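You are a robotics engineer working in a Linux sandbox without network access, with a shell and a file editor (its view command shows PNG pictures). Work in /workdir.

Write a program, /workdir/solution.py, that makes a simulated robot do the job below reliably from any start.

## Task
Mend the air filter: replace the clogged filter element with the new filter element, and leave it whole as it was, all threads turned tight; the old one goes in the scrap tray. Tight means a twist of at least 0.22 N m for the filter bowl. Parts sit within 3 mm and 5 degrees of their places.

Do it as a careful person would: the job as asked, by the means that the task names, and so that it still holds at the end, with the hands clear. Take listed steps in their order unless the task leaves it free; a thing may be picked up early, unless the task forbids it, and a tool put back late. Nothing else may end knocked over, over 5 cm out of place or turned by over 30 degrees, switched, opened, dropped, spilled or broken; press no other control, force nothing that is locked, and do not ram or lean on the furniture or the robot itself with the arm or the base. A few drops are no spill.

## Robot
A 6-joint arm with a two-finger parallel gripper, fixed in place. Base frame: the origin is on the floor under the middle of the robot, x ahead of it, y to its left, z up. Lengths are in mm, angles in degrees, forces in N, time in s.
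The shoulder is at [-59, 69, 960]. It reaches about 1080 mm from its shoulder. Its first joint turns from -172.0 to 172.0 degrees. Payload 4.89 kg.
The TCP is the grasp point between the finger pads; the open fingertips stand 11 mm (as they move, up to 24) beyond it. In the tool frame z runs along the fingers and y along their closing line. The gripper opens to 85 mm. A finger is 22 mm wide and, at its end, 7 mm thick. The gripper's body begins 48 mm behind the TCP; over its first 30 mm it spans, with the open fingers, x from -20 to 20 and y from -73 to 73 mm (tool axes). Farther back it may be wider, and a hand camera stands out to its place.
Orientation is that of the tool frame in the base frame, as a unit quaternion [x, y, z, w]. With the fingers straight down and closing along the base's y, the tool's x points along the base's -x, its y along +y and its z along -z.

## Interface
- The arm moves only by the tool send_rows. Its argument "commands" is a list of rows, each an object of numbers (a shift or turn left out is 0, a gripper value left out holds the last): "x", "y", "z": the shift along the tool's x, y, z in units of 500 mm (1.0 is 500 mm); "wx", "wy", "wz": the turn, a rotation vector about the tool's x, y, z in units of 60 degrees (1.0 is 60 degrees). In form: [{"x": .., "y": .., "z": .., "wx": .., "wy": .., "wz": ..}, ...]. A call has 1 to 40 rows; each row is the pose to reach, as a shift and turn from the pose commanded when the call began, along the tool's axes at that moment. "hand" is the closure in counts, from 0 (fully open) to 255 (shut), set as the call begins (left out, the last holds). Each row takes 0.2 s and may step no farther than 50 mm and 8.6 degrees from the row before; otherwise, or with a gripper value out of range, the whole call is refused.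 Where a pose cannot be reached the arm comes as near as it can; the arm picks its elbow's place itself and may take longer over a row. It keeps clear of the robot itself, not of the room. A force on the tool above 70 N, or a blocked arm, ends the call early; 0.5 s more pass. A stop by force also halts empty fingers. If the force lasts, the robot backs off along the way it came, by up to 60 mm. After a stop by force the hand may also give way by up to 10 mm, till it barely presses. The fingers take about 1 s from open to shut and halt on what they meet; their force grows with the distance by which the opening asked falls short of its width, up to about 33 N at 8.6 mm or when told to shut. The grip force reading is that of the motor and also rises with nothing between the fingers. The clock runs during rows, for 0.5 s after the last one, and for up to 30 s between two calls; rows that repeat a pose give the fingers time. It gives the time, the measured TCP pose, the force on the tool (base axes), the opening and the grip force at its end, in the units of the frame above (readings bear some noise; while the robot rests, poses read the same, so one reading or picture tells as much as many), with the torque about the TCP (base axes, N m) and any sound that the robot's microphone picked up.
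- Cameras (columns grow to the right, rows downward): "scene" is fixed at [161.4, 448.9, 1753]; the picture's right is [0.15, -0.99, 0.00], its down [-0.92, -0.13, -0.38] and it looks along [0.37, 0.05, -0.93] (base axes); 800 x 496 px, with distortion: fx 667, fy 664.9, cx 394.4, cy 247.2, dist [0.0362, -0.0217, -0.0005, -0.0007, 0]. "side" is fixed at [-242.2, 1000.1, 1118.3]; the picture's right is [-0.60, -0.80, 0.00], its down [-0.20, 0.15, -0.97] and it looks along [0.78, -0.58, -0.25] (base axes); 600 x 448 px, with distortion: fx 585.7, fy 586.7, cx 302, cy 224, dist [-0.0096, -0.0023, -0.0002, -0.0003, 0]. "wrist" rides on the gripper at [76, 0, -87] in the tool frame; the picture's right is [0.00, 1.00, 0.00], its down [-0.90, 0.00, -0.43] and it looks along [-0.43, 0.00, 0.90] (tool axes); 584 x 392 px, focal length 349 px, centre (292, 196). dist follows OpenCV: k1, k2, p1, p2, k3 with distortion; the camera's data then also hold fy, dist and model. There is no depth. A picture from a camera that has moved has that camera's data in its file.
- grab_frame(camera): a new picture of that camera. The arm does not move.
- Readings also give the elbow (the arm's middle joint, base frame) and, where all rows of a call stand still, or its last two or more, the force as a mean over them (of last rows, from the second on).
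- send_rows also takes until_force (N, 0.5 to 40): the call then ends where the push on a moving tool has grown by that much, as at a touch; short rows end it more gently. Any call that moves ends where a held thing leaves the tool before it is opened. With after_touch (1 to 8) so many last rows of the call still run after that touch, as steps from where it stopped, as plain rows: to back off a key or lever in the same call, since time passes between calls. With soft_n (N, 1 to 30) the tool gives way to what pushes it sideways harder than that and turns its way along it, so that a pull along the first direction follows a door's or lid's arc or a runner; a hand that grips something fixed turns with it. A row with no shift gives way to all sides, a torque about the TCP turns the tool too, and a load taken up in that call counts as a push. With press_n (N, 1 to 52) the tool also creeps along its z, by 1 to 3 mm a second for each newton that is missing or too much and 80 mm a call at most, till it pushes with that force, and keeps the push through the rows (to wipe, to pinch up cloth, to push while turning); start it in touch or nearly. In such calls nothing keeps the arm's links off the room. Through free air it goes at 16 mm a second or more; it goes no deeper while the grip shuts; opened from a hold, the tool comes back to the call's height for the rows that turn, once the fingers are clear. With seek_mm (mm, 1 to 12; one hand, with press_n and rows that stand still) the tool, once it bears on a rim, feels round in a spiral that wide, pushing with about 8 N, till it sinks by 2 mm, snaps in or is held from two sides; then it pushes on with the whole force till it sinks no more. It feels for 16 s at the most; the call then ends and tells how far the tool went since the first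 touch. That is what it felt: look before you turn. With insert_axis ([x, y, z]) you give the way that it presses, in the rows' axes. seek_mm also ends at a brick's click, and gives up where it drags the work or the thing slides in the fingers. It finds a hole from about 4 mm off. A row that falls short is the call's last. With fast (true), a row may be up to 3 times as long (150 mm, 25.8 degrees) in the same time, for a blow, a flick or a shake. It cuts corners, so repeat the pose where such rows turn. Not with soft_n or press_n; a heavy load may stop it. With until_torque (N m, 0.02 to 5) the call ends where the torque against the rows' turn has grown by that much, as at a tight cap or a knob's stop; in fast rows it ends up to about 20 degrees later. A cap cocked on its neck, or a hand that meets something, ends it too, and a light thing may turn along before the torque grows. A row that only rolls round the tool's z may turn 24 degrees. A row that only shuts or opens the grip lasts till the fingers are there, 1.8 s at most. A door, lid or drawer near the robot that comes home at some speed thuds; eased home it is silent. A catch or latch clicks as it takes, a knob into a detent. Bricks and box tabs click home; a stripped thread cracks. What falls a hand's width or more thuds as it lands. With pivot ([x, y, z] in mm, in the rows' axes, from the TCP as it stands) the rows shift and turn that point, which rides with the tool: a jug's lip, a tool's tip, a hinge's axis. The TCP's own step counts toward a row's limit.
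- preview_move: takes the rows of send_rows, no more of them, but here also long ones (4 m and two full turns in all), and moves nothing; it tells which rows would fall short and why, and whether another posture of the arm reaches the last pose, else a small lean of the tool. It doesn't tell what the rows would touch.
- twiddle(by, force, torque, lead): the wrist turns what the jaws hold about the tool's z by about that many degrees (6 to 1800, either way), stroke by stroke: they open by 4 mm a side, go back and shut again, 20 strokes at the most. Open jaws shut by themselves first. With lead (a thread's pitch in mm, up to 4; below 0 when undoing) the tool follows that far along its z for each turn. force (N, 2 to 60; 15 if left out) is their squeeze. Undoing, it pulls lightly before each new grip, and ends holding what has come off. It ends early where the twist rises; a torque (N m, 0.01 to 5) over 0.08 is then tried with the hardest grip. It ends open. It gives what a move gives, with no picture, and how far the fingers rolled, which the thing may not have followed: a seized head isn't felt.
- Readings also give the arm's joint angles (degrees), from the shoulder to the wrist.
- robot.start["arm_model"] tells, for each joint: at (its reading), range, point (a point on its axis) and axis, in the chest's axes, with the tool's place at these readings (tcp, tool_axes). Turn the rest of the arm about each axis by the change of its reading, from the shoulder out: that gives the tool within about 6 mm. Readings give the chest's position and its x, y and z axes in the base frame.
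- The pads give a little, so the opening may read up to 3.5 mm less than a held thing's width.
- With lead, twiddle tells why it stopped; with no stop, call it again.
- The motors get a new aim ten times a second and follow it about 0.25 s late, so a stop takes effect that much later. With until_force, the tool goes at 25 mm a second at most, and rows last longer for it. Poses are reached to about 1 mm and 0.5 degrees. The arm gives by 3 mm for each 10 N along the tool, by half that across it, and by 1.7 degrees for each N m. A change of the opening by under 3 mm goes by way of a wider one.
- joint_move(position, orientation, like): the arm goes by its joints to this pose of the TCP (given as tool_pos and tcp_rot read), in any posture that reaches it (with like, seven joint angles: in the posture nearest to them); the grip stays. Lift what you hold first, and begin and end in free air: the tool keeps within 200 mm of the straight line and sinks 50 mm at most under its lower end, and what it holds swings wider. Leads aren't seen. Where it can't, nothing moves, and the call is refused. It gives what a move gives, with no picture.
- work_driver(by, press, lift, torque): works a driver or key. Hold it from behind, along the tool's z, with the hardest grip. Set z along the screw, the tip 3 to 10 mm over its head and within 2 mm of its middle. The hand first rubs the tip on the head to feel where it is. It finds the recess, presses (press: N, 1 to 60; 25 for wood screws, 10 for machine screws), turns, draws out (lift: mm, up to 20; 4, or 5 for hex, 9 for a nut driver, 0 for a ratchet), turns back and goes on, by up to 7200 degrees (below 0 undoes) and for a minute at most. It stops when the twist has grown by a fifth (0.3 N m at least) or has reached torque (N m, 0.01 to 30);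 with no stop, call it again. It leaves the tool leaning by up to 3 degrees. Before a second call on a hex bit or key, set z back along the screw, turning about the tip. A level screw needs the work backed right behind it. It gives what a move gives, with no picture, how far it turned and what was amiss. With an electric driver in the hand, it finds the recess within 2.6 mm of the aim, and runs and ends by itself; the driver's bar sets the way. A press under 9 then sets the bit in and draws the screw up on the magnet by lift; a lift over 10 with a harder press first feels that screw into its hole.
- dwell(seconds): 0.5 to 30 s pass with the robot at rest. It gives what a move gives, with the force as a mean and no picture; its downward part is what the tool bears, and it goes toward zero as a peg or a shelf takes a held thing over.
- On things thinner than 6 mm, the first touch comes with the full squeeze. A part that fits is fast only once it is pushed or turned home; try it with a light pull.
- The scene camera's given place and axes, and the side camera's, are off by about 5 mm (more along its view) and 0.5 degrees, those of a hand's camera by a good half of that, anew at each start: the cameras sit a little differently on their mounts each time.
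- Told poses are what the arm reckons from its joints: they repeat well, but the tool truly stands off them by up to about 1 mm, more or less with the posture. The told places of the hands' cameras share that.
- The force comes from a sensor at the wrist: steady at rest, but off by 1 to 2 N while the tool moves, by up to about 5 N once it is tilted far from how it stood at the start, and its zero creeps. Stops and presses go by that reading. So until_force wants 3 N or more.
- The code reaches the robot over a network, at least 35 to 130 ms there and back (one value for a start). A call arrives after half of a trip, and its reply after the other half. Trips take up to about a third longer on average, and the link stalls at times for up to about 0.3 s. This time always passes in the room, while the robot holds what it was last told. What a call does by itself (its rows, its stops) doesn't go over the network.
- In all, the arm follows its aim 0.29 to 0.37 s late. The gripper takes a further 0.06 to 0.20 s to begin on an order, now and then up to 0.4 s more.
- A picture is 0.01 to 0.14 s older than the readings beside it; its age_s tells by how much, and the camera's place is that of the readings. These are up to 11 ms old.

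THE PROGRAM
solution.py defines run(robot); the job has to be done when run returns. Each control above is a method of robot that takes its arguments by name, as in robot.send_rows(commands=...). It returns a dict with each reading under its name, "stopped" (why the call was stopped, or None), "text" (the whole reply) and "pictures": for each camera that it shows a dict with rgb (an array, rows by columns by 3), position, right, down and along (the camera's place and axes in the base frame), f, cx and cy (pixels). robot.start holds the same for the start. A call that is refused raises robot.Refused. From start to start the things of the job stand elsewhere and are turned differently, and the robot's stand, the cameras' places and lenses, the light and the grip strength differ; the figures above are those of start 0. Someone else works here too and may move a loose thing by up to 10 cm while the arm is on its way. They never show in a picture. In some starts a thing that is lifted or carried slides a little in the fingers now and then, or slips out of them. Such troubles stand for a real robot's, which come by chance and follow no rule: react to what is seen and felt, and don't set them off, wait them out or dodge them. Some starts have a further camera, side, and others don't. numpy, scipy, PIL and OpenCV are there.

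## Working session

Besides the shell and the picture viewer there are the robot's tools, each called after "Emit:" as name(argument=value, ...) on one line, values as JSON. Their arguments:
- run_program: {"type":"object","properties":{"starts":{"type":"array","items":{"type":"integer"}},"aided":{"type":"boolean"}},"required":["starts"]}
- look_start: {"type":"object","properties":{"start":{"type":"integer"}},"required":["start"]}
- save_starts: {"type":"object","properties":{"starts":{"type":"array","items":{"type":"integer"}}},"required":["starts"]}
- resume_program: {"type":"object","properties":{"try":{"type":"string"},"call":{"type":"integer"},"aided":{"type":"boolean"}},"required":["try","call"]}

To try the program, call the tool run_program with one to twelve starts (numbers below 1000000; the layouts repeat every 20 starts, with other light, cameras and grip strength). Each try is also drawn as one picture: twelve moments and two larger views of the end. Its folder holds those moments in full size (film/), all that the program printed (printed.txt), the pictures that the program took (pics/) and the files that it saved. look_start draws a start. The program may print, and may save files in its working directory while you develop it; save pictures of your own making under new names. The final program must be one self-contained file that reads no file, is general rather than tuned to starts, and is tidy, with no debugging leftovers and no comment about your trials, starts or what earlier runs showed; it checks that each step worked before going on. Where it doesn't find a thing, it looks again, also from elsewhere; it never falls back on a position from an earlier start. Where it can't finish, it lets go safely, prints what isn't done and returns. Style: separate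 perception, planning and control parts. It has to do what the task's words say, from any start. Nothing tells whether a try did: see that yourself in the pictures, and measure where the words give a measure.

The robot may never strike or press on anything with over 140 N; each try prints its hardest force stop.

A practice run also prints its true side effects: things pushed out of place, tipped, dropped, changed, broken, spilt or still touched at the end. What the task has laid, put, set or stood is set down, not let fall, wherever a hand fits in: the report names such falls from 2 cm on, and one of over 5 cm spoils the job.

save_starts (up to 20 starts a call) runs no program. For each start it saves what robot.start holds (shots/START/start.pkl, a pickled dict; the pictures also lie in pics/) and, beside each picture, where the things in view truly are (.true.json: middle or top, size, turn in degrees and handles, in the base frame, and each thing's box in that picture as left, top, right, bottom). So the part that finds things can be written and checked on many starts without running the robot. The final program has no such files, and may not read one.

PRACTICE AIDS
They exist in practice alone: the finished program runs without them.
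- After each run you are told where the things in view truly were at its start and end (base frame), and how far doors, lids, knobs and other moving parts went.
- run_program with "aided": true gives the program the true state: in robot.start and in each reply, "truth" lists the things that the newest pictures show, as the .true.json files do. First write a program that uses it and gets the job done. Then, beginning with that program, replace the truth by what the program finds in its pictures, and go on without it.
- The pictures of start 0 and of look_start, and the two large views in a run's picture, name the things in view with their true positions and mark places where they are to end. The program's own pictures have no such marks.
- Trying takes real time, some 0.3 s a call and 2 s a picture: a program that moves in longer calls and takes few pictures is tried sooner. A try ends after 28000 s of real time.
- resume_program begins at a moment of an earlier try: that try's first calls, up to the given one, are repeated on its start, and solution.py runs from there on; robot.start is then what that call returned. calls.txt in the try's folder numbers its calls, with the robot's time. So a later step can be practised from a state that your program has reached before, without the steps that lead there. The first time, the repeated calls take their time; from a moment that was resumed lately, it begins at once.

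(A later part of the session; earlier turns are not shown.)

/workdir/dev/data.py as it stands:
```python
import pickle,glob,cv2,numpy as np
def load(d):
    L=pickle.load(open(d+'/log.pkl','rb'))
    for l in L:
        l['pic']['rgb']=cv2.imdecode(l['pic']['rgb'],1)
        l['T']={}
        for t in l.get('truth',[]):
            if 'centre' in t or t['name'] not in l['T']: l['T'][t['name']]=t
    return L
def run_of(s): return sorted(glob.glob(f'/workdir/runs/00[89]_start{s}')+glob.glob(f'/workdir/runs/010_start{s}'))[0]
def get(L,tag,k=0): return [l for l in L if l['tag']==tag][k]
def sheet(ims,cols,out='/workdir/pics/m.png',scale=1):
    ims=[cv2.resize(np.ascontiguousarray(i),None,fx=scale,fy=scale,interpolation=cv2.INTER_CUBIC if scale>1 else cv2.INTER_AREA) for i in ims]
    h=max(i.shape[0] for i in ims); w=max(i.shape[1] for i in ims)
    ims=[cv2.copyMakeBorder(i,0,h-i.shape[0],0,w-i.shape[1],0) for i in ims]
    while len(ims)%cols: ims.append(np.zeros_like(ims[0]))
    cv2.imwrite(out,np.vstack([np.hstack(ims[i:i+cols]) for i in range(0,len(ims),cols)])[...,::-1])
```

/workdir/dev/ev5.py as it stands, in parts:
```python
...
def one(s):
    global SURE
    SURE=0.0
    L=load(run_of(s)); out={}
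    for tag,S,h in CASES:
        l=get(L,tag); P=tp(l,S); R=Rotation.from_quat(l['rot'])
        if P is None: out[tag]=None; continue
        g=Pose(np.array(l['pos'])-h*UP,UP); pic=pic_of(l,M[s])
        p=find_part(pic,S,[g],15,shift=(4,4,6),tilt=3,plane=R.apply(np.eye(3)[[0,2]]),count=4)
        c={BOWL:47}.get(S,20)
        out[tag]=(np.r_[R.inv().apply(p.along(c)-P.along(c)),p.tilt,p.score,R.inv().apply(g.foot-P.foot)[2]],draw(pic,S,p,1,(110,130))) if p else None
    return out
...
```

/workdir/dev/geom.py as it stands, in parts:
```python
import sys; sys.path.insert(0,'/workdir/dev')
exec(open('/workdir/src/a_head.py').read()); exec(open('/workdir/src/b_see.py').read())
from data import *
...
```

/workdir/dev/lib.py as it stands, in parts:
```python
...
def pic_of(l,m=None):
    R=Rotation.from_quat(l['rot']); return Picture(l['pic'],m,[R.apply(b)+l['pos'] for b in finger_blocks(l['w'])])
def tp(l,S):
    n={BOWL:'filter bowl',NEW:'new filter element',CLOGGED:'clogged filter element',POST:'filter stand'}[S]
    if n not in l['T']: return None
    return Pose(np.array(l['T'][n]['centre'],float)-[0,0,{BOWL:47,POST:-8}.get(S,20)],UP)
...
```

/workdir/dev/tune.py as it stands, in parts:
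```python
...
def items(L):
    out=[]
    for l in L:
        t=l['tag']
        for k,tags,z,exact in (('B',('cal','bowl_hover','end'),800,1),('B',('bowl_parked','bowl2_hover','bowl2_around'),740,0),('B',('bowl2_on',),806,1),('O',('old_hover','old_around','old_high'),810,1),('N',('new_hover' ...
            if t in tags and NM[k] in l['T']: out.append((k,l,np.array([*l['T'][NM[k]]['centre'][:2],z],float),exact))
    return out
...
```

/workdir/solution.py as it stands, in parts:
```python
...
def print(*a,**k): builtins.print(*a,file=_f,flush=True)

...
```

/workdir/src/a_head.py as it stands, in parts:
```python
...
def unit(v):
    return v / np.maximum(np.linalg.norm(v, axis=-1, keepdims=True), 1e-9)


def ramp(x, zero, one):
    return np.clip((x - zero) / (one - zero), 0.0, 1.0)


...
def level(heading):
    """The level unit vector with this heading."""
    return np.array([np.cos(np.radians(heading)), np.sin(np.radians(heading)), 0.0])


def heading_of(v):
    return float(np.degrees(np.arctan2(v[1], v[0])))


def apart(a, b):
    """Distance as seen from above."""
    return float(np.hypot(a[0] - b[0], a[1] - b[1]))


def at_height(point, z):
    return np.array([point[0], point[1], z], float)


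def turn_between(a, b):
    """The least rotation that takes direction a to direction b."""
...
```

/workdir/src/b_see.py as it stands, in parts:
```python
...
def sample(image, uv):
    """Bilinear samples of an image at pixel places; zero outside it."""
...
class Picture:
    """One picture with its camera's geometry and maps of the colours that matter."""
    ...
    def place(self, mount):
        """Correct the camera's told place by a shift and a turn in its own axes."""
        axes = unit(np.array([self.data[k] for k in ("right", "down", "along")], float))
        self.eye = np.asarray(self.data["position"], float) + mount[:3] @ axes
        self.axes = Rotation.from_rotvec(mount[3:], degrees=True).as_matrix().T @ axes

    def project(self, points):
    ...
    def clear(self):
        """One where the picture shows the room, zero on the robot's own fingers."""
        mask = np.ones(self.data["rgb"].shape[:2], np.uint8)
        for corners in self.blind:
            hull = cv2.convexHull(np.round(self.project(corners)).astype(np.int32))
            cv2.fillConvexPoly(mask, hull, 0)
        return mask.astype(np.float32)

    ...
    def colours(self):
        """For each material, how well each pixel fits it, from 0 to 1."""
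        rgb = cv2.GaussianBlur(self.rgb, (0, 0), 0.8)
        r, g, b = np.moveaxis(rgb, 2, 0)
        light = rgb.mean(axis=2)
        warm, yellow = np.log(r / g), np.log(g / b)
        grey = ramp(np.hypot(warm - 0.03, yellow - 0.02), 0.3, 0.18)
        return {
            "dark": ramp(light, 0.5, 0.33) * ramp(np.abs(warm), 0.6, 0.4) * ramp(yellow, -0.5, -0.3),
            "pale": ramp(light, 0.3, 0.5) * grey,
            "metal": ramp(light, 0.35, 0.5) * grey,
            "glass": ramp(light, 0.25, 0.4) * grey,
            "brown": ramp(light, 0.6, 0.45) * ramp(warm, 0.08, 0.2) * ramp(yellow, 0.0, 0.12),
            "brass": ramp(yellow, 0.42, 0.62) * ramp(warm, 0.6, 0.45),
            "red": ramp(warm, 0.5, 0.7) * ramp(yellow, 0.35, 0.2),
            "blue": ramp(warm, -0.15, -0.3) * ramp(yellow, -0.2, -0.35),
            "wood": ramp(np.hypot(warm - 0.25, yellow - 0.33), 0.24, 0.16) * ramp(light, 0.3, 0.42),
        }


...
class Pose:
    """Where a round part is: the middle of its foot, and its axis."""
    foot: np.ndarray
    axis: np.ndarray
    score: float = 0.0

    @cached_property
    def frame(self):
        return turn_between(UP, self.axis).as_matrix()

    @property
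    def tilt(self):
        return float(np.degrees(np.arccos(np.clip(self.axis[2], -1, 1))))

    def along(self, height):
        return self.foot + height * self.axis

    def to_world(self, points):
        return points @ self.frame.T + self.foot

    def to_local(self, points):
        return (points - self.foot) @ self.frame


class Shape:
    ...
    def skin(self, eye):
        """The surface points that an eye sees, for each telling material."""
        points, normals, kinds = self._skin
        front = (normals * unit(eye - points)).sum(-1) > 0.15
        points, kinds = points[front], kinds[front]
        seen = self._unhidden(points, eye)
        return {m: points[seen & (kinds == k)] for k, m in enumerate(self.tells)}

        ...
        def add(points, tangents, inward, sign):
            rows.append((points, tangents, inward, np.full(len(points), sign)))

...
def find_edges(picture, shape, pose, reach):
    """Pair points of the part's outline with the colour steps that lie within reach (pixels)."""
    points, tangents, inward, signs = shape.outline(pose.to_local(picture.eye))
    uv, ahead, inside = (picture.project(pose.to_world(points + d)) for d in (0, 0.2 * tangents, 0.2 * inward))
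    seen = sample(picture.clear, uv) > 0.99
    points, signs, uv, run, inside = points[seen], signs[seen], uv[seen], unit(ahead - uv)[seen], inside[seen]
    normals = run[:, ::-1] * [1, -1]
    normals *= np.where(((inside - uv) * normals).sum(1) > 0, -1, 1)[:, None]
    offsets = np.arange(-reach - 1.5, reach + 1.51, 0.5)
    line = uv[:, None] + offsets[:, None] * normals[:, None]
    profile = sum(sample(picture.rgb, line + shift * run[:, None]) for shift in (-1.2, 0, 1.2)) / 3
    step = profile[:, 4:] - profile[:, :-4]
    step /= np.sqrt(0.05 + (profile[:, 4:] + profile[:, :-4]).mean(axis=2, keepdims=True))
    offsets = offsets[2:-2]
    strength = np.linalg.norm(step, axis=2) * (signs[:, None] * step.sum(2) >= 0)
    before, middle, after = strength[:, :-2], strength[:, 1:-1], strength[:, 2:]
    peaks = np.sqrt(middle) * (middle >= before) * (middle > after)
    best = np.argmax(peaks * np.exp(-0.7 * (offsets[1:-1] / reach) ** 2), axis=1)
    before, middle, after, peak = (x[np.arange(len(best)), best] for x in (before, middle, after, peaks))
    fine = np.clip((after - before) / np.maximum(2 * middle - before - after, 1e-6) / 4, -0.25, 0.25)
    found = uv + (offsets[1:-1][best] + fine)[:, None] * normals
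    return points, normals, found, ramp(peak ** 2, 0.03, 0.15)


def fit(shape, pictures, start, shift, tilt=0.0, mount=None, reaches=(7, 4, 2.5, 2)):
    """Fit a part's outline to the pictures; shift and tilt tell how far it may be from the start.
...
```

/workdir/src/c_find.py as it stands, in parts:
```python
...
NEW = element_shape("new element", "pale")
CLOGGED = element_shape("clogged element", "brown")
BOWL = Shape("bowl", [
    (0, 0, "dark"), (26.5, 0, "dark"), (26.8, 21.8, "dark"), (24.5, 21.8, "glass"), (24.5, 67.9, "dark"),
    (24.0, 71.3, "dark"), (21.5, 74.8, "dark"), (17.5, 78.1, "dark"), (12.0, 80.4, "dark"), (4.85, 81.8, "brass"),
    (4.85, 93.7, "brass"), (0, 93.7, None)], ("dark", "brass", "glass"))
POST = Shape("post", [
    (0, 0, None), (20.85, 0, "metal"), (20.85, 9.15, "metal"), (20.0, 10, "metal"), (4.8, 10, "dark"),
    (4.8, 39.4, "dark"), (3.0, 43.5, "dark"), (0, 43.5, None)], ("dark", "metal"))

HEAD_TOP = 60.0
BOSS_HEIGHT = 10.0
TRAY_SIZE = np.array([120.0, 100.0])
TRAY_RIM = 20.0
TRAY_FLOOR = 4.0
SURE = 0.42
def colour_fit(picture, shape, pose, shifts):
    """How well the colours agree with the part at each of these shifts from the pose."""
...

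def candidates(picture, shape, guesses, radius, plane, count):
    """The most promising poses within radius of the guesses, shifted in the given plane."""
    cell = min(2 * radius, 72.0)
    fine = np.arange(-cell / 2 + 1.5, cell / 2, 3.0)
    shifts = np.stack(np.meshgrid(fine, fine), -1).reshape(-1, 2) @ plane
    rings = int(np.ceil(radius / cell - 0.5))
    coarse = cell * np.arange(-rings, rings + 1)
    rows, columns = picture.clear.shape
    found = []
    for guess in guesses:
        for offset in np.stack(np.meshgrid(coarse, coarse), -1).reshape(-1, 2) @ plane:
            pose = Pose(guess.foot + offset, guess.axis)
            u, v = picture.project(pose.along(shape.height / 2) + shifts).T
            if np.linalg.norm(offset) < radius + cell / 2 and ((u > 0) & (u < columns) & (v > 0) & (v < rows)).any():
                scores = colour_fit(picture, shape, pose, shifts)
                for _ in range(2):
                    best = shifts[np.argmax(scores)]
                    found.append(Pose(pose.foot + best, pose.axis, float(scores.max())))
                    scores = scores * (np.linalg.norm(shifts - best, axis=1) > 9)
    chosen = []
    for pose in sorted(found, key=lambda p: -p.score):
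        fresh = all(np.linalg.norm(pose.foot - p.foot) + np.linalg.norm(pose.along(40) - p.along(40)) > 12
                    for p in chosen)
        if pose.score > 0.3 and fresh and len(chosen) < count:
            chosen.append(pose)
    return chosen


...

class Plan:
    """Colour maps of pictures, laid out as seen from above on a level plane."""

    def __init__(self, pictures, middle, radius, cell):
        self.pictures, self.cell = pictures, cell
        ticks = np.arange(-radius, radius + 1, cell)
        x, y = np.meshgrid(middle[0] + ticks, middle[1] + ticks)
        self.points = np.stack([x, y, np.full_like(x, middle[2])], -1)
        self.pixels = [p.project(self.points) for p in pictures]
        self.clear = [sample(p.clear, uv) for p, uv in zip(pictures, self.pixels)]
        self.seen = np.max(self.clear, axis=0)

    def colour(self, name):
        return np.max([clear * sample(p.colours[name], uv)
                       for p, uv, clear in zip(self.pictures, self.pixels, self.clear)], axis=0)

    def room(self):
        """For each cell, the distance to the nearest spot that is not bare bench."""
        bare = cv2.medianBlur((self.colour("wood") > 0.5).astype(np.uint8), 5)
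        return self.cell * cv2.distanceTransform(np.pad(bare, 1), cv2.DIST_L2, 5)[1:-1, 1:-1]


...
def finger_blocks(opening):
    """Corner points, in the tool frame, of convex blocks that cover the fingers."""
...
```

```bash
cd /workdir && cp /tmp/b_see_old.py src/b_see.py && python3 - <<'EOF'
s=open('/workdir/src/b_see.py').read()
s=s.replace('''    return points, normals, found, ramp(peak ** 2, 0.03, 0.15)
''','''    light = sample(picture.rgb, found).mean(axis=1)
    return points, normals, found, ramp(peak ** 2 / np.sqrt(0.05 + 2 * light), 0.03, 0.15)
''')
open('/workdir/src/b_see.py','w').write(s)
s=open('/workdir/dev/ev5.py').read()
s=s.replace("""shift=(4,4,6),tilt=3,plane=R.apply(np.eye(3)[[0,2]]),count=4)""","""shift=(4,4,6),tilt=0,plane=R.apply(np.eye(3)[[0,2]]),count=4); sc=p.score; p=fit(S,[pic],p,(3,3,3),3,reaches=(4,3,2)); p.score=sc""")
open('/workdir/dev/ev5.py','w').write(s)
EOF
python3 dev/ev3.py | cut -c1-100 | grep -E "clogged|new_h|overview"; python3 dev/ev5.py
```

```text
('old_high', 'clogged element') 20 err med 0.57 max 1.26 score min 0.52 med 0.56 []
('old_hover', 'clogged element') 20 err med 0.60 max 1.12 score min 0.64 med 0.71 []
('old_around', 'clogged element') 20 err med 0.72 max 1.15 score min 0.68 med 0.74 []
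('overview', 'new element') 20 err med 2.19 max 4.01 score min 0.67 med 0.77 [(0, 2.3, 0.79), (1, 2.
('new_high', 'new element') 20 err med 0.74 max 1.39 score min 0.52 med 0.60 []
('new_hover', 'new element') 20 err med 0.54 max 1.32 score min 0.64 med 0.73 []
('old_set', 'clogged element') 20 err med 0.64 max 1.65 score min 0.53 med 0.66 []
bowl_lifted 20 mean [ 0.6 -0.2 -1.2  0.3] sd [0.5 0.6 0.5 0.2] max [1.6 1.7 1.9 0.7] score 0.59 0.65
bowl_carried 20 mean [ 0.6  0.1 -1.   0.3] sd [0.5 0.6 0.5 0.2] max [2.2 1.1 2.  0.8] score 0.69 0.80
bowl_low 20 mean [ 0.6  0.2 -1.   0.4] sd [0.5 0.6 0.6 0.2] max [1.6 1.6 1.8 0.9] score 0.65 0.80
old_lifted 20 mean [ 0.1  0.3 -0.2  0.4] sd [2.3 0.5 1.9 0.3] max [10.   1.1  7.9  1.8] score 0.33 0.62
old_carried 20 mean [ 0.5  0.  -0.6  0.4] sd [0.5 0.6 0.3 0.2] max [1.5 1.9 1.3 0.8] score 0.59 0.65
old_low 20 mean [-0.3  0.1  0.1  0.5] sd [2.6 0.6 2.1 0.6] max [9.6 1.  7.7 2.7] score 0.32 0.62
new_grip 20 mean [ 0.6  0.3 -0.6  0.2] sd [0.6 0.6 0.3 0.1] max [1.5 1.4 1.1 0.5] score 0.58 0.73
new_lifted 20 mean [ 0.7  0.3 -0.6  0.2] sd [0.5 0.6 0.4 0.1] max [1.7 1.4 1.3 0.5] score 0.70 0.77
new_carried 20 mean [ 0.6  0.1 -0.5  0.2] sd [0.5 0.6 0.4 0.1] max [1.8 1.  1.2 0.7] score 0.62 0.74
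new_over 20 mean [ 0.6  0.2 -0.6  0.4] sd [0.6 0.5 0.4 0.2] max [1.9 1.  1.2 1. ] score 0.64 0.74
new_in 20 mean [ 0.5  0.1 -0.6  0.4] sd [0.4 0.7 0.2 0.2] max [1.2 1.2 1.  0.9] score 0.69 0.78
bowl2_lifted 20 mean [ 0.6  0.1 -0.7  0.2] sd [0.4 0.5 0.4 0.1] max [1.4 0.9 1.4 0.5] score 0.69 0.79
bowl2_carried 20 mean [ 0.6  0.2 -1.   0.5] sd [0.5 0.7 0.4 0.2] max [1.6 1.3 1.9 0.9] score 0.67 0.73
bowl2_over 20 mean [ 0.6  0.1 -0.7  0.4] sd [0.5 0.6 0.4 0.2] max [1.4 1.3 1.6 0.9] score 0.69 0.80
```

```bash
cd /workdir && cat > dev/col.py <<'EOF'
exec(open('/workdir/dev/lib.py').read())
M=pickle.load(open('/workdir/dev/mounts.pkl','rb'))
np.set_printoptions(precision=2,suppress=True,linewidth=200)
D={}
for s in range(20):
    L=load(run_of(s))
    for tag,S in (('old_high',CLOGGED),('old_hover',CLOGGED),('old_lifted',CLOGGED),('old_carried',CLOGGED),('old_set',CLOGGED),('new_high',CLOGGED),('new_hover',NEW),('new_high',NEW)):
        l=get(L,tag); P=tp(l,S)
        if P is None: continue
        pic=pic_of(l,M[s]); P=fit(S,[pic],P,(1,1,1),0,reaches=(3,2)); rgb=cv2.GaussianBlur(pic.rgb,(0,0),0.8)
        for m,pts in S.skin(P.to_local(pic.eye)).items():
            if m=='dark': pts=pts[pts[:,2]>39.9]
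            uv=pic.project(P.to_world(pts)); uv=uv[sample(pic.clear,uv)>.99]
            if len(uv)<5: continue
            c=sample(rgb,uv); f=np.c_[c.mean(1),np.log(c[:,0]/c[:,1]),np.log(c[:,1]/c[:,2])]
            D.setdefault((tag,S.name,m),[]).append(np.percentile(f,[25,50,75],axis=0))
for k,v in D.items():
    v=np.array(v); print(k,len(v),'  '.join(f"{n}: {v[:,0,i].min():.2f} [{v[:,1,i].min():.2f} {np.median(v[:,1,i]):.2f} {v[:,1,i].max():.2f}] {v[:,2,i].max():.2f}" for i,n in enumerate(('light','warm','yel'))))
EOF
python3 dev/col.py
```

```text
('old_high', 'clogged element', 'dark') 20 light: 0.20 [0.21 0.23 0.25] 0.26  warm: 0.05 [0.07 0.08 0.10] 0.11  yel: -0.03 [-0.02 0.00 0.02] 0.03
('old_high', 'clogged element', 'brown') 20 light: 0.09 [0.24 0.26 0.29] 0.38  warm: 0.10 [0.21 0.25 0.28] 0.34  yel: 0.02 [0.15 0.17 0.21] 0.29
('old_hover', 'clogged element', 'dark') 20 light: 0.17 [0.18 0.20 0.23] 0.23  warm: 0.06 [0.08 0.09 0.12] 0.13  yel: -0.05 [-0.03 -0.01 0.01] 0.03
('old_hover', 'clogged element', 'brown') 20 light: 0.09 [0.25 0.27 0.31] 0.38  warm: 0.19 [0.27 0.30 0.32] 0.37  yel: 0.11 [0.20 0.22 0.25] 0.32
('old_lifted', 'clogged element', 'dark') 20 light: 0.10 [0.11 0.14 0.17] 0.18  warm: 0.06 [0.07 0.10 0.15] 0.17  yel: -0.10 [-0.05 -0.02 0.01] 0.03
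('old_lifted', 'clogged element', 'brown') 20 light: 0.12 [0.22 0.26 0.30] 0.36  warm: 0.26 [0.31 0.34 0.39] 0.41  yel: 0.20 [0.26 0.29 0.32] 0.38
('old_carried', 'clogged element', 'dark') 20 light: 0.12 [0.12 0.15 0.18] 0.19  warm: 0.06 [0.07 0.11 0.15] 0.16  yel: -0.06 [-0.03 -0.01 0.01] 0.03
('old_carried', 'clogged element', 'brown') 20 light: 0.13 [0.24 0.27 0.31] 0.37  warm: 0.26 [0.31 0.35 0.38] 0.40  yel: 0.21 [0.26 0.29 0.32] 0.38
('old_set', 'clogged element', 'dark') 20 light: 0.16 [0.17 0.19 0.22] 0.22  warm: 0.06 [0.07 0.10 0.13] 0.14  yel: -0.04 [-0.02 0.01 0.04] 0.05
('old_set', 'clogged element', 'brown') 20 light: 0.15 [0.20 0.23 0.26] 0.35  warm: 0.25 [0.30 0.33 0.39] 0.42  yel: 0.14 [0.20 0.22 0.26] 0.31
('new_high', 'clogged element', 'dark') 14 light: 0.29 [0.29 0.34 0.41] 0.43  warm: 0.03 [0.03 0.07 0.08] 0.10  yel: -0.01 [-0.00 0.02 0.03] 0.03
('new_high', 'clogged element', 'brown') 16 light: 0.04 [0.12 0.18 0.22] 0.28  warm: 0.12 [0.26 0.42 0.60] 0.68  yel: 0.02 [0.13 0.20 0.24] 0.33
('new_hover', 'new element', 'dark') 19 light: 0.20 [0.21 0.24 0.27] 0.27  warm: 0.05 [0.06 0.08 0.10] 0.12  yel: -0.03 [-0.02 -0.01 0.02] 0.03
('new_hover', 'new element', 'pale') 20 light: 0.24 [0.45 0.61 0.84] 1.04  warm: 0.03 [0.04 0.06 0.08] 0.10  yel: 0.01 [0.04 0.07 0.09] 0.11
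('new_high', 'new element', 'dark') 20 light: 0.24 [0.24 0.26 0.29] 0.30  warm: 0.03 [0.05 0.06 0.08] 0.09  yel: -0.04 [-0.03 0.00 0.02] 0.03
('new_high', 'new element', 'pale') 20 light: 0.19 [0.41 0.45 0.79] 1.02  warm: 0.03 [0.04 0.06 0.08] 0.11  yel: 0.02 [0.04 0.08 0.10] 0.12
```

```bash
cd /workdir && python3 - <<'EOF'
s=open('/workdir/src/b_see.py').read()
a=s.index('        grey = ramp(np.hypot'); b=s.index('            "brass": ramp')
s=s[:a]+'''        grey = ramp(np.hypot(warm - 0.06, yellow - 0.03), 0.28, 0.16)
        return {
            "dark": ramp(light, 0.55, 0.38) * ramp(np.abs(warm - 0.08), 0.4, 0.2) * ramp(np.abs(yellow), 0.3, 0.14),
            "pale": ramp(light, 0.3, 0.47) * grey,
            "metal": ramp(light, 0.35, 0.5) * grey,
            "glass": ramp(light, 0.25, 0.4) * grey,
            "brown": ramp(light, 0.55, 0.42) * ramp(warm, 0.13, 0.22) * ramp(yellow, 0.05, 0.14),
'''+s[b:]
open('/workdir/src/b_see.py','w').write(s)
EOF
python3 dev/ev3.py | cut -c1-100; python3 dev/ev5.py | grep old
```

```text
('bowl_hover', 'bowl') 20 err med 0.60 max 1.46 score min 0.66 med 0.72 []
('old_high', 'clogged element') 20 err med 0.57 max 1.26 score min 0.51 med 0.55 []
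('old_hover', 'clogged element') 20 err med 0.60 max 1.12 score min 0.64 med 0.70 []
('old_around', 'clogged element') 20 err med 0.72 max 1.15 score min 0.66 med 0.73 []
('post', 'post') 20 err med 0.63 max 1.24 score min 0.87 med 0.91 []
('overview', 'new element') 20 err med 2.26 max 160.28 score min 0.34 med 0.75 [(0, 2.3, 0.78), (1, 
('new_high', 'new element') 20 err med 0.74 max 1.39 score min 0.53 med 0.60 []
('new_hover', 'new element') 20 err med 0.54 max 1.32 score min 0.64 med 0.72 []
('new_around', 'new element') 20 err med 0.56 max 1.50 score min 0.63 med 0.75 []
('new_done', 'new element') 20 err med 0.79 max 1.44 score min 0.68 med 0.71 []
('old_set', 'clogged element') 20 err med 0.64 max 1.65 score min 0.51 med 0.63 []
('bowl_parked', 'bowl') 20 err med 0.76 max 1.65 score min 0.67 med 0.74 []
('bowl2_high', 'bowl') 20 err med 0.71 max 1.35 score min 0.81 med 0.83 []
('bowl2_hover', 'bowl') 20 err med 0.68 max 1.68 score min 0.77 med 0.80 []
('bowl2_around', 'bowl') 20 err med 0.79 max 1.56 score min 0.62 med 0.73 []
('bowl2_on', 'bowl') 20 err med 0.61 max 1.38 score min 0.66 med 0.80 []
('end', 'bowl') 20 err med 0.51 max 1.25 score min 0.76 med 0.80 []
('new_carried', 'post') 20 err med 0.51 max 1.32 score min 0.56 med 0.62 []
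('new_over', 'post') 20 err med 0.53 max 1.31 score min 0.40 med 0.44 [(2, 0.4, 0.41), (3, 0.6, 0.45
old_lifted 20 mean [ 0.6  0.2 -0.6  0.3] sd [0.4 0.5 0.4 0.1] max [1.2 1.1 1.3 0.7] score 0.57 0.61
old_carried 20 mean [ 0.5  0.  -0.6  0.4] sd [0.5 0.6 0.3 0.2] max [1.5 1.9 1.3 0.8] score 0.57 0.64
old_low 20 mean [ 0.5  0.1 -0.6  0.4] sd [0.5 0.5 0.3 0.3] max [1.5 1.  1.  0.9] score 0.56 0.60
```

```bash
cd /workdir && python3 - <<'EOF'
s=open('/workdir/src/c_find.py').read()
a=s.index('def candidates('); b=s.index('class Plan:')
s=s[:a]+'''def candidates(picture, shape, guesses, radius, plane):
    """The most promising poses within radius of the guesses, shifted in the given plane."""
    cell = min(2 * radius, 72.0)
    fine = np.arange(-cell / 2 + 1.5, cell / 2, 3.0)
    shifts = np.stack(np.meshgrid(fine, fine), -1).reshape(-1, 2) @ plane
    rings = int(np.ceil(radius / cell - 0.5))
    coarse = cell * np.arange(-rings, rings + 1)
    rows, columns = picture.clear.shape
    found = []
    for guess in guesses:
        for offset in np.stack(np.meshgrid(coarse, coarse), -1).reshape(-1, 2) @ plane:
            pose = guess.shifted(offset)
            u, v = picture.project(pose.along(shape.height / 2) + shifts).T
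            if np.linalg.norm(offset) < radius + cell / 2 and ((u > 0) & (u < columns) & (v > 0) & (v < rows)).any():
                scores = colour_fit(picture, shape, pose, shifts)
                for _ in range(3):
                    best = shifts[np.argmax(scores)]
                    found.append(Pose(pose.foot + best, pose.axis, float(scores.max())))
                    scores = scores * (np.linalg.norm(shifts - best, axis=1) > 9)
    return distinct([pose for pose in found if pose.score > 0.3], 6, int(4 + min(radius, 400) / 8) * len(guesses[:3]))


def distinct(poses, gap, count):
    """The best poses, without those that repeat a better one."""
    chosen = []
    for pose in sorted(poses, key=lambda p: -p.score):
        if len(chosen) < count and all(pose.distance(other) > gap for other in chosen):
            chosen.append(pose)
    return chosen


def refine(pictures, shape, start, shift, tilt=0.0):
    """Fit a part to the pictures, and score it by both outline and colours."""
    reach = float(np.clip(1200 / np.linalg.norm(start.foot - pictures[0].eye), 4, 10))
    pose = fit(shape, pictures, start, shift, tilt, reaches=(reach, 0.7 * reach, 3, 2))
    colours = min(colour_fit(picture, shape, pose, np.zeros((1, 3)))[0] for picture in pictures)
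    return replace(pose, score=pose.score * float(np.sqrt(colours)))


def find_parts(picture, shape, guesses, radius, rise=2.0, plane=np.eye(3)[:2]):
    """The poses near the guesses at which the picture shows the part, the surest first."""
    poses = [refine([picture], shape, start, (3, 3, rise), 12.0 * start.lying)
             for start in candidates(picture, shape, guesses, radius, plane)]
    return distinct([pose for pose in poses if pose.score >= SURE], 25, 3)


def find_part(*arguments, **options):
    """The surest of those poses, or None."""
    return next(iter(find_parts(*arguments, **options)), None)


def find_held(picture, shape, expected, hand):
    """Where a held part is now, or None; it may have slid or swung between the pads."""
    x, y, z = hand.rotation.as_matrix().T
    poses = []
    for angle in (0, -9, 9, -18, 18):
        swing = Rotation.from_rotvec(angle * y, degrees=True)
        guess = Pose(hand.position + swing.apply(expected.foot - hand.position), swing.apply(expected.axis))
        poses += find_parts(picture, shape, [guess], 18, 5.0, np.array([x, z]))
    if not poses:
        return None
    return fit(shape, [picture], max(poses, key=lambda p: p.score), 3.0, 3.0, reaches=(4, 3, 2))


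def calibrate(pictures, rough):
    """From views all round the bowl: its pose, and the error in the hand camera's told place."""
    sightings = [(picture, find_part(picture, BOWL, [rough], 24, 8.0)) for picture in pictures]
    sightings = [(picture, pose) for picture, pose in sightings if pose]
    if len(sightings) < len(pictures) - 1:
        return None, None
    terms = [np.c_[np.eye(3), -picture.axes.T] for picture, _ in sightings] + [np.eye(6)[3:] * 0.15]
    values = [pose.foot for _, pose in sightings] + [np.zeros(3)]
    foot, shift = np.linalg.lstsq(np.vstack(terms), np.hstack(values), rcond=None)[0].reshape(2, 3)
    mount = np.r_[shift, 0.0, 0.0, 0.0]
    bowl = fit(BOWL, [picture for picture, _ in sightings], Pose(foot, UP), (5, 5, 8), 0.0, mount, (8, 6, 4, 2.5, 2))
    return (bowl, mount) if bowl.score > 0.6 else (None, None)


'''+s[b:]
s=s.replace('''HEAD_TOP = 60.0
BOSS_HEIGHT = 10.0
''','''HEAD_TOP = 60.0
SEAT = {POST: 0.0, BOWL: 6.0, CLOGGED: 10.0, NEW: 10.0}
PITCH = 2.0
''')
s+='''def part_block(shape, pose):
    """Corner points of a convex block that covers a part."""
    return pose.to_world(np.array([(radius + 1.5) * level(heading) + height * UP
                                   for radius, height in shape.corners for heading in range(0, 360, 20)]))


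'''
open('/workdir/src/c_find.py','w').write(s)
s=open('/workdir/src/b_see.py').read()
s=s.replace('''    def along(self, height):
        return self.foot + height * self.axis
''','''    @property
    def lying(self):
        return self.tilt > 45

    def along(self, height):
        return self.foot + height * self.axis

    def shifted(self, shift):
        return Pose(self.foot + shift, self.axis)

    def distance(self, other):
        return max(float(np.linalg.norm(self.along(height) - other.along(height))) for height in (0, 40))
''')
open('/workdir/src/b_see.py','w').write(s)
EOF
cat > src/d_plan.py <<'EOF'
# ----------------------------------------------------------------------------
# Planning: places of things in, poses of the hand out
# ----------------------------------------------------------------------------

CAMERA = np.array([76.0, 0.0, -87.0])
PAD = 13.0
GRIP_HEIGHT = {BOWL: 43.0, CLOGGED: 27.0, NEW: 30.0}
WIDTH = {BOWL: 49.0, CLOGGED: 30.0, NEW: 30.0}
NEAR, FAR = 230.0, 450.0


@dataclass
class Hand:
    """A pose of the tool."""
    position: np.ndarray
    rotation: Rotation

    @property
    def fingers(self):
        return self.rotation.apply(UP)

    def shifted(self, shift):
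        return Hand(self.position + shift, self.rotation)

    def backed(self, distance):
        return self.shifted(-distance * self.fingers)

    def at_least(self, z):
        return self.shifted(max(z - self.position[2], 0.0) * UP)

    def to_world(self, pose):
        return Pose(self.rotation.apply(pose.foot) + self.position, self.rotation.apply(pose.axis))

    def to_local(self, pose):
        back = self.rotation.inv()
        return Pose(back.apply(pose.foot - self.position), back.apply(pose.axis))


@dataclass
class Grip:
    """A way to take a part: the hand's pose, and the part's width between the pads."""
    hand: Hand
    width: float


def about_z(angle):
    return Rotation.from_euler("z", angle, degrees=True)


def facing(heading, lean=0.0):
    """Fingers down and the camera looking towards the heading; a lean swings the fingertips that way."""
    return about_z(heading) * Rotation.from_euler("y", 180.0 - lean, degrees=True)


class Reach:
    """What the arm can do, from the lengths of its links."""

    LINKS, SIDESTEP, WRIST, HAND = 817.0, 134.0, 100.0, 242.0

    def __init__(self, start):
        self.shoulder = np.add(start["chest position"], start["arm_model"]["point"][0])

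    def outward(self, position, fingers=-UP):
        """The heading of the plane in which the arm lies."""
        wrist = position - self.HAND * fingers - self.shoulder
        return heading_of(wrist) - np.degrees(np.arcsin(self.SIDESTEP / max(np.hypot(*wrist[:2]), self.SIDESTEP)))

    def rolled(self, position, fingers, roll):
        """The hand's pose with the last joint at this angle."""
        x = unit(np.cross(level(self.outward(position, fingers) + 90), fingers))
        return Hand(position, Rotation.from_matrix(np.stack([x, np.cross(fingers, x), fingers], 1)) * about_z(roll))

    def roll(self, hand):
        """The angle of the last joint."""
        unrolled = self.rolled(hand.position, hand.fingers, 0.0)
        return float((unrolled.rotation.inv() * hand.rotation).as_rotvec(degrees=True)[2])

    def allows(self, hand):
        heading = self.outward(hand.position, hand.fingers)
        forearm_end = (self.rolled(hand.position, hand.fingers, 0.0).rotation.apply([self.WRIST, 0, -self.HAND])
                       + hand.position - self.shoulder - self.SIDESTEP * level(heading + 90))
        return (np.linalg.norm(forearm_end) < 0.975 * self.LINKS and forearm_end @ level(heading) > 120
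                and abs(heading) < 165 and abs(self.roll(hand)) < 155)

    def drawn_in(self, hand):
        """The pose, brought nearer to the robot as far as it takes to reach it."""
        inward = -level(self.outward(hand.position, hand.fingers))
        nearer = (hand.shifted(distance * inward) for distance in range(0, 300, 10))
        return next((option for option in nearer if self.allows(option)), hand)

    def path(self, start, goal, step):
        """Poses along a straight line, on which the last joint never passes its stop."""
        swing = turn_between(start.fingers, goal.fingers).as_rotvec()
        rolls = self.roll(start), self.roll(goal)
        count = int(np.linalg.norm(goal.position - start.position) / step) + 1
        while True:
            poses = [self.rolled(start.position + share * (goal.position - start.position),
                                 Rotation.from_rotvec(share * swing).apply(start.fingers),
                                 rolls[0] + share * (rolls[1] - rolls[0])) for share in np.linspace(0, 1, count + 1)]
            turn = np.degrees(max((a.rotation.inv() * b.rotation).magnitude() for a, b in zip(poses, poses[1:])))
            if turn < 7.5 or count > 200:
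                return poses[1:]
            count = int(count * turn / 7.5) + 1


class Site:
    """What is known of the work place: the top of the filter's head, and the parts that are not in the hand."""

    def __init__(self, head):
        self.head = head
        self.places = {}
        self.scrap = None

    @property
    def bench(self):
        return self.head[2] - HEAD_TOP

    def seat(self, shape):
        """Where a part sits when it is put on the filter's head."""
        return Pose(self.head + SEAT[shape] * UP, UP)

    def is_seated(self, shape):
        pose = self.places.get(shape)
        return (pose is not None and not pose.lying and apart(pose.foot, self.head) < 3
                and -3 < pose.foot[2] - self.head[2] < SEAT[shape] + 3)

    def standing(self, point):
        return Pose(at_height(point, self.bench), UP)

    def lying(self, shape, point, heading):
        return Pose(at_height(point, self.bench + shape.radius) - shape.height / 2 * level(heading), level(heading))

    def note(self, shape, pose):
        """Keep a part's pose. On the filter's axis, that axis is known better than one view tells."""
        if apart(pose.foot, self.head) < 1.5 and not pose.lying:
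            pose = Pose(at_height(self.head, pose.foot[2]), UP)
        self.places[shape] = pose
        return pose

    def note_fall(self, shape, pose):
        self.places[shape] = self.seat(shape) if apart(pose.foot, self.head) < 15 else self.standing(pose.foot)

    def obstacles(self, but=None):
        """Upright cylinders round the things: middle of the top, radius."""
        things = [(self.head, 60.0), (self.head + POST.height * UP, 10.0)]
        for shape, pose in self.places.items():
            if shape is not but and pose.lying:
                things.append((pose.along(shape.height / 2) + shape.radius * UP, 0.6 * shape.height))
            elif shape is not but:
                things.append((pose.along(shape.height), shape.radius))
        return things

    def top(self):
        return max(middle[2] for middle, _ in self.obstacles())

    def clearance(self, hand, opening, but):
        """The least gap between the things and balls that cover the hand."""
        balls = np.array([(0, side * (opening / 2 + out), z, 13) for side in (-1, 1) for out, z in ((0, 8), (8, -16))]
                         + [(0, -50, -55, 24), (0, 50, -55, 24), (0, 0, -85, 38), (*CAMERA, 30), (0, 0, -150, 45)])
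        middles = hand.rotation.apply(balls[:, :3]) + hand.position
        return min(float(np.min(np.hypot(np.maximum(np.hypot(*(middles - top)[:, :2].T) - radius, 0),
                                         np.maximum(middles[:, 2] - top[2], 0)) - balls[:, 3]))
                   for top, radius in self.obstacles(but))


class Planner:
    """Chooses views, grips and places within the arm's reach and clear of the things on the bench."""

    def __init__(self, reach, site):
        self.reach, self.site = reach, site

    def view(self, point, distance, roll=0.0):
        """A pose from which the camera sees the point past the fingers and past what they hold, or None."""
        slant = np.radians(11.0 if distance < FAR else 15.0)
        seen_at = CAMERA + distance * np.array([-np.sin(slant), 0.0, np.cos(slant)])
        rotations = (facing(self.reach.outward(point), lean) * about_z(roll) for lean in (0, 8, 16, 24, 32))
        hands = (Hand(point - rotation.apply(seen_at), rotation) for rotation in rotations)
        return next((hand for hand in hands if self.reach.allows(hand)), None)

    def views_round(self, bowl):
        """Poses from which the bowl shows how the camera sits on the hand."""
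        tip = bowl.along(BOWL.height)
        heading = self.reach.outward(tip)
        hands = [Hand(tip, facing(heading + turn, lean)).backed(distance)
                 for turn, lean, distance in ((0, 0, 120), (-110, 0, 45), (0, 30, 45), (0, -20, 45), (110, 0, 45))]
        return [hand for hand in hands if self.reach.allows(hand)]

    def sweep(self, first, steps):
        """Points to look at, from the first one on, to either side round the robot."""
        offset = first - self.reach.shoulder
        radius = np.hypot(*offset[:2])
        for side in sorted(range(-steps, steps + 1), key=abs):
            direction = level(heading_of(offset) + np.degrees(side * 240 / radius))
            for distance in (radius, radius - 170):
                yield at_height(self.reach.shoulder + distance * direction, first[2])

    def _best(self, grips, shape):
        """The reachable grip with the most room, the least lean and the least roll, or None."""
        def cost(grip):
            lean = np.degrees(np.arccos(np.clip(-grip.hand.fingers[2], -1, 1)))
            room = self.site.clearance(grip.hand, grip.width + 30, shape)
            return abs(self.reach.roll(grip.hand)) / 20 + lean / 3 - min(room, 15)

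        return min((grip for grip in grips if all(map(self.reach.allows, (grip.hand, grip.hand.shifted(130 * UP))))),
                   key=cost, default=None)

    def grip_standing(self, shape, pose):
        """From above, with the fingertips of an element's grip above the rim of any tray."""
        heading = self.reach.outward(pose.foot)
        pad = pose.along(GRIP_HEIGHT[shape])
        pad[2] = max(pad[2], self.site.bench + TRAY_RIM + 14)
        return self._best([Grip(Hand(pad + 11 * np.sin(np.radians(lean)) * UP, facing(heading + turn, lean)).backed(PAD),
                                WIDTH[shape]) for turn in range(-135, 136, 15) for lean in (0, 8, 16, 24, 32)], shape)

    def grip_lying(self, shape, pose):
        """From above: the bowl across its glass, an element by its ends, which stand above the rim of a tray."""
        heading, pad, width = heading_of(pose.axis), pose.along(GRIP_HEIGHT[BOWL]), WIDTH[BOWL]
        if shape is not BOWL:
            heading, width = heading + 90, shape.height
            pad = at_height(pose.along(width / 2), self.site.bench + TRAY_RIM + 12)
        return self._best([Grip(Hand(pad, facing(heading + turn, lean)).backed(PAD), width)
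                           for turn in (0, 180) for lean in (0, 10, 20)], shape)

    def grip_to_raise(self, shape, pose):
        """Aslant over the top of a lying part, so that the hand stays above the bench when the part is stood up."""
        pad = pose.along(min(GRIP_HEIGHT[shape], 0.6 * shape.height))
        pad[2] = max(pad[2], self.site.bench + 19)
        return self._best([Grip(Hand(pad, facing(heading_of(pose.axis), -55)).backed(PAD), WIDTH[shape])], shape)

    def lying_place(self, shape, spot):
        """How to lay a part down at the spot, so that it can be stood up from there."""
        def room(pose):
            grip = self.grip_to_raise(shape, pose)
            return -np.inf if grip is None else self.site.clearance(grip.hand, grip.width + 30, shape)

        return max((self.site.lying(shape, spot, self.reach.outward(spot) + turn)
                    for turn in (-90, 90, -120, 120)), key=room)

    def placing(self, shape, held, hand, target):
        """The hand's pose that puts the held part at the target, or None. Only upright ones may turn freely."""
        def turned_to(axis):
            now = hand.to_world(held).axis
            if target.lying:
                return [about_z(heading_of(axis) - heading_of(now)) * hand.rotation]
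            return [about_z(turn) * turn_between(now, axis) * hand.rotation for turn in range(0, 360, 10)]

        axes = [target.axis, -target.axis] if target.lying and shape is not BOWL else [target.axis]
        middle = shape.height / 2
        grip = self._best([Grip(Hand(target.along(middle) - rotation.apply(held.along(middle)), rotation), WIDTH[shape])
                           for axis in axes for rotation in turned_to(axis)], shape)
        return grip and grip.hand

    def free_spot(self, pictures):
        """A spot of bare bench near the filter, with room all round, or None."""
        plan = Plan(pictures, at_height(self.site.head, self.site.bench), 360, 4.0)
        room = plan.room()
        distance = np.linalg.norm((plan.points - self.site.head)[..., :2], axis=-1)
        merit = np.where((room > 55) & (distance > 150), np.minimum(room, 110) - 0.3 * distance, -np.inf)
        for index in np.argsort(-merit, axis=None)[:np.isfinite(merit).sum():5]:
            spot = plan.points.reshape(-1, 3)[index]
            if self.reach.allows(self.reach.rolled(spot + 260 * UP, -UP, 0.0)):
                return spot
        return None


EOF
cat > src/e_arm.py <<'EOF'
# ----------------------------------------------------------------------------
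# Control: moving the arm, and the steps of the job
# ----------------------------------------------------------------------------

class Setback(Exception):
    """A step did not work out; it may be tried again."""


class Arm:
    """The robot's moves and readings, and what the hand holds."""

    def __init__(self, robot, reach):
        self.robot, self.reach = robot, reach
        self.mount = np.zeros(6)
        self.shape = self.held = self.width = None
        self._read(robot.start)

    def _read(self, reply):
        self.hand = Hand(np.array(reply["tool_pos"], float), Rotation.from_quat(reply["tcp_rot"]))
        self.opening = reply["gripper_width"]
        self.twist = -float(np.dot(reply["torque"], self.hand.fingers))

    def _send(self, steps, **options):
        """Run (shift, turn) steps in the tool's axes; tells whether something stopped them."""
        rows = [dict(zip(("x", "y", "z", "wx", "wy", "wz"), np.r_[np.divide(shift, 500), np.divide(turn, 60)].tolist()))
                for shift, turn in steps]
        try:
            reply = self.robot.send_rows(commands=rows, **options)
        except self.robot.Refused as refusal:
            raise Setback(f"a move was refused ({refusal})") from None
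        self._read(reply)
        if self.shape and self.opening < self.width - 8:
            raise Setback(f"the {self.shape.name} has slipped out of the fingers")
        return bool(reply["stopped"])

    def _follow(self, goal, step, **options):
        while True:
            poses = self.reach.path(self.hand, goal, step)
            part = (poses + poses[-1:])[:40]
            back = self.hand.rotation.inv()
            steps = [(back.apply(pose.position - self.hand.position), (back * pose.rotation).as_rotvec(degrees=True))
                     for pose in part]
            if self._send(steps, **options):
                return True
            if np.linalg.norm(self.hand.position - part[-1].position) > 8:
                raise Setback("the arm fell short of a pose")
            if len(poses) <= 40:
                return False

    def move(self, goal, step=35.0):
        if self._follow(goal, step):
            raise Setback("the arm was stopped on its way")

    def settle(self, goal):
        """Move, and take up what error is left."""
        self.move(goal)
        if np.linalg.norm(self.hand.position - goal.position) > 0.3:
            self.move(goal)

    def feel(self, goal, force, step):
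        """Move until the push on the hand has grown by this force; tells whether it did."""
        return self._follow(goal, step, until_force=force)

    def screw(self, angle, pitch=0.0, **options):
        """Roll the hand about its axis, following a right-hand thread; tells whether something stopped it."""
        pieces = int(abs(angle) / 150) + 1
        shares = np.linspace(0, angle / pieces, int(abs(angle) / pieces / (8 if pitch else 20)) + 2)[1:]
        steps = [(share * pitch / 360 * UP, share * UP) for share in [*shares, shares[-1]]]
        return any(self._send(steps, **options) for _ in range(pieces))

    def wait(self, seconds):
        self._read(self.robot.dwell(seconds=seconds))

    def open(self, opening=85.0):
        self.shape = self.held = self.width = None
        if abs(opening - self.opening) > 4:
            self._send([(0 * UP, 0 * UP)] * 3, hand=int(np.clip(3 * (85 - opening), 0, 255)))

    def close(self, width):
        """Shut the fingers on something this wide."""
        self._send([(0 * UP, 0 * UP)] * 5, hand=255)
        if not width - 5 < self.opening < width + 4:
            missed = self.opening
            self.open(width + 30)
            raise Setback(f"the fingers shut to {missed:.0f} mm instead of {width:.0f} mm")

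    def hold(self, shape, pose):
        self.shape, self.held, self.width = shape, self.hand.to_local(pose), self.opening

    def hang(self):
        """How far the fingers or the held part reach below the TCP."""
        if self.shape is None:
            return 27.0
        return max(27.0, self.hand.position[2] - part_block(self.shape, self.hand.to_world(self.held))[:, 2].min())

    def look(self, past_held=True):
        """A picture of the hand's camera, blind to the fingers and, if so asked, to what they hold."""
        blind = [self.hand.rotation.apply(block) + self.hand.position for block in finger_blocks(self.opening)]
        if self.shape and past_held:
            blind.append(part_block(self.shape, self.hand.to_world(self.held)))
        return Picture(self.robot.grab_frame(camera="wrist")["pictures"]["wrist"], self.mount, blind)


EOF
```

```text
(no output)
```

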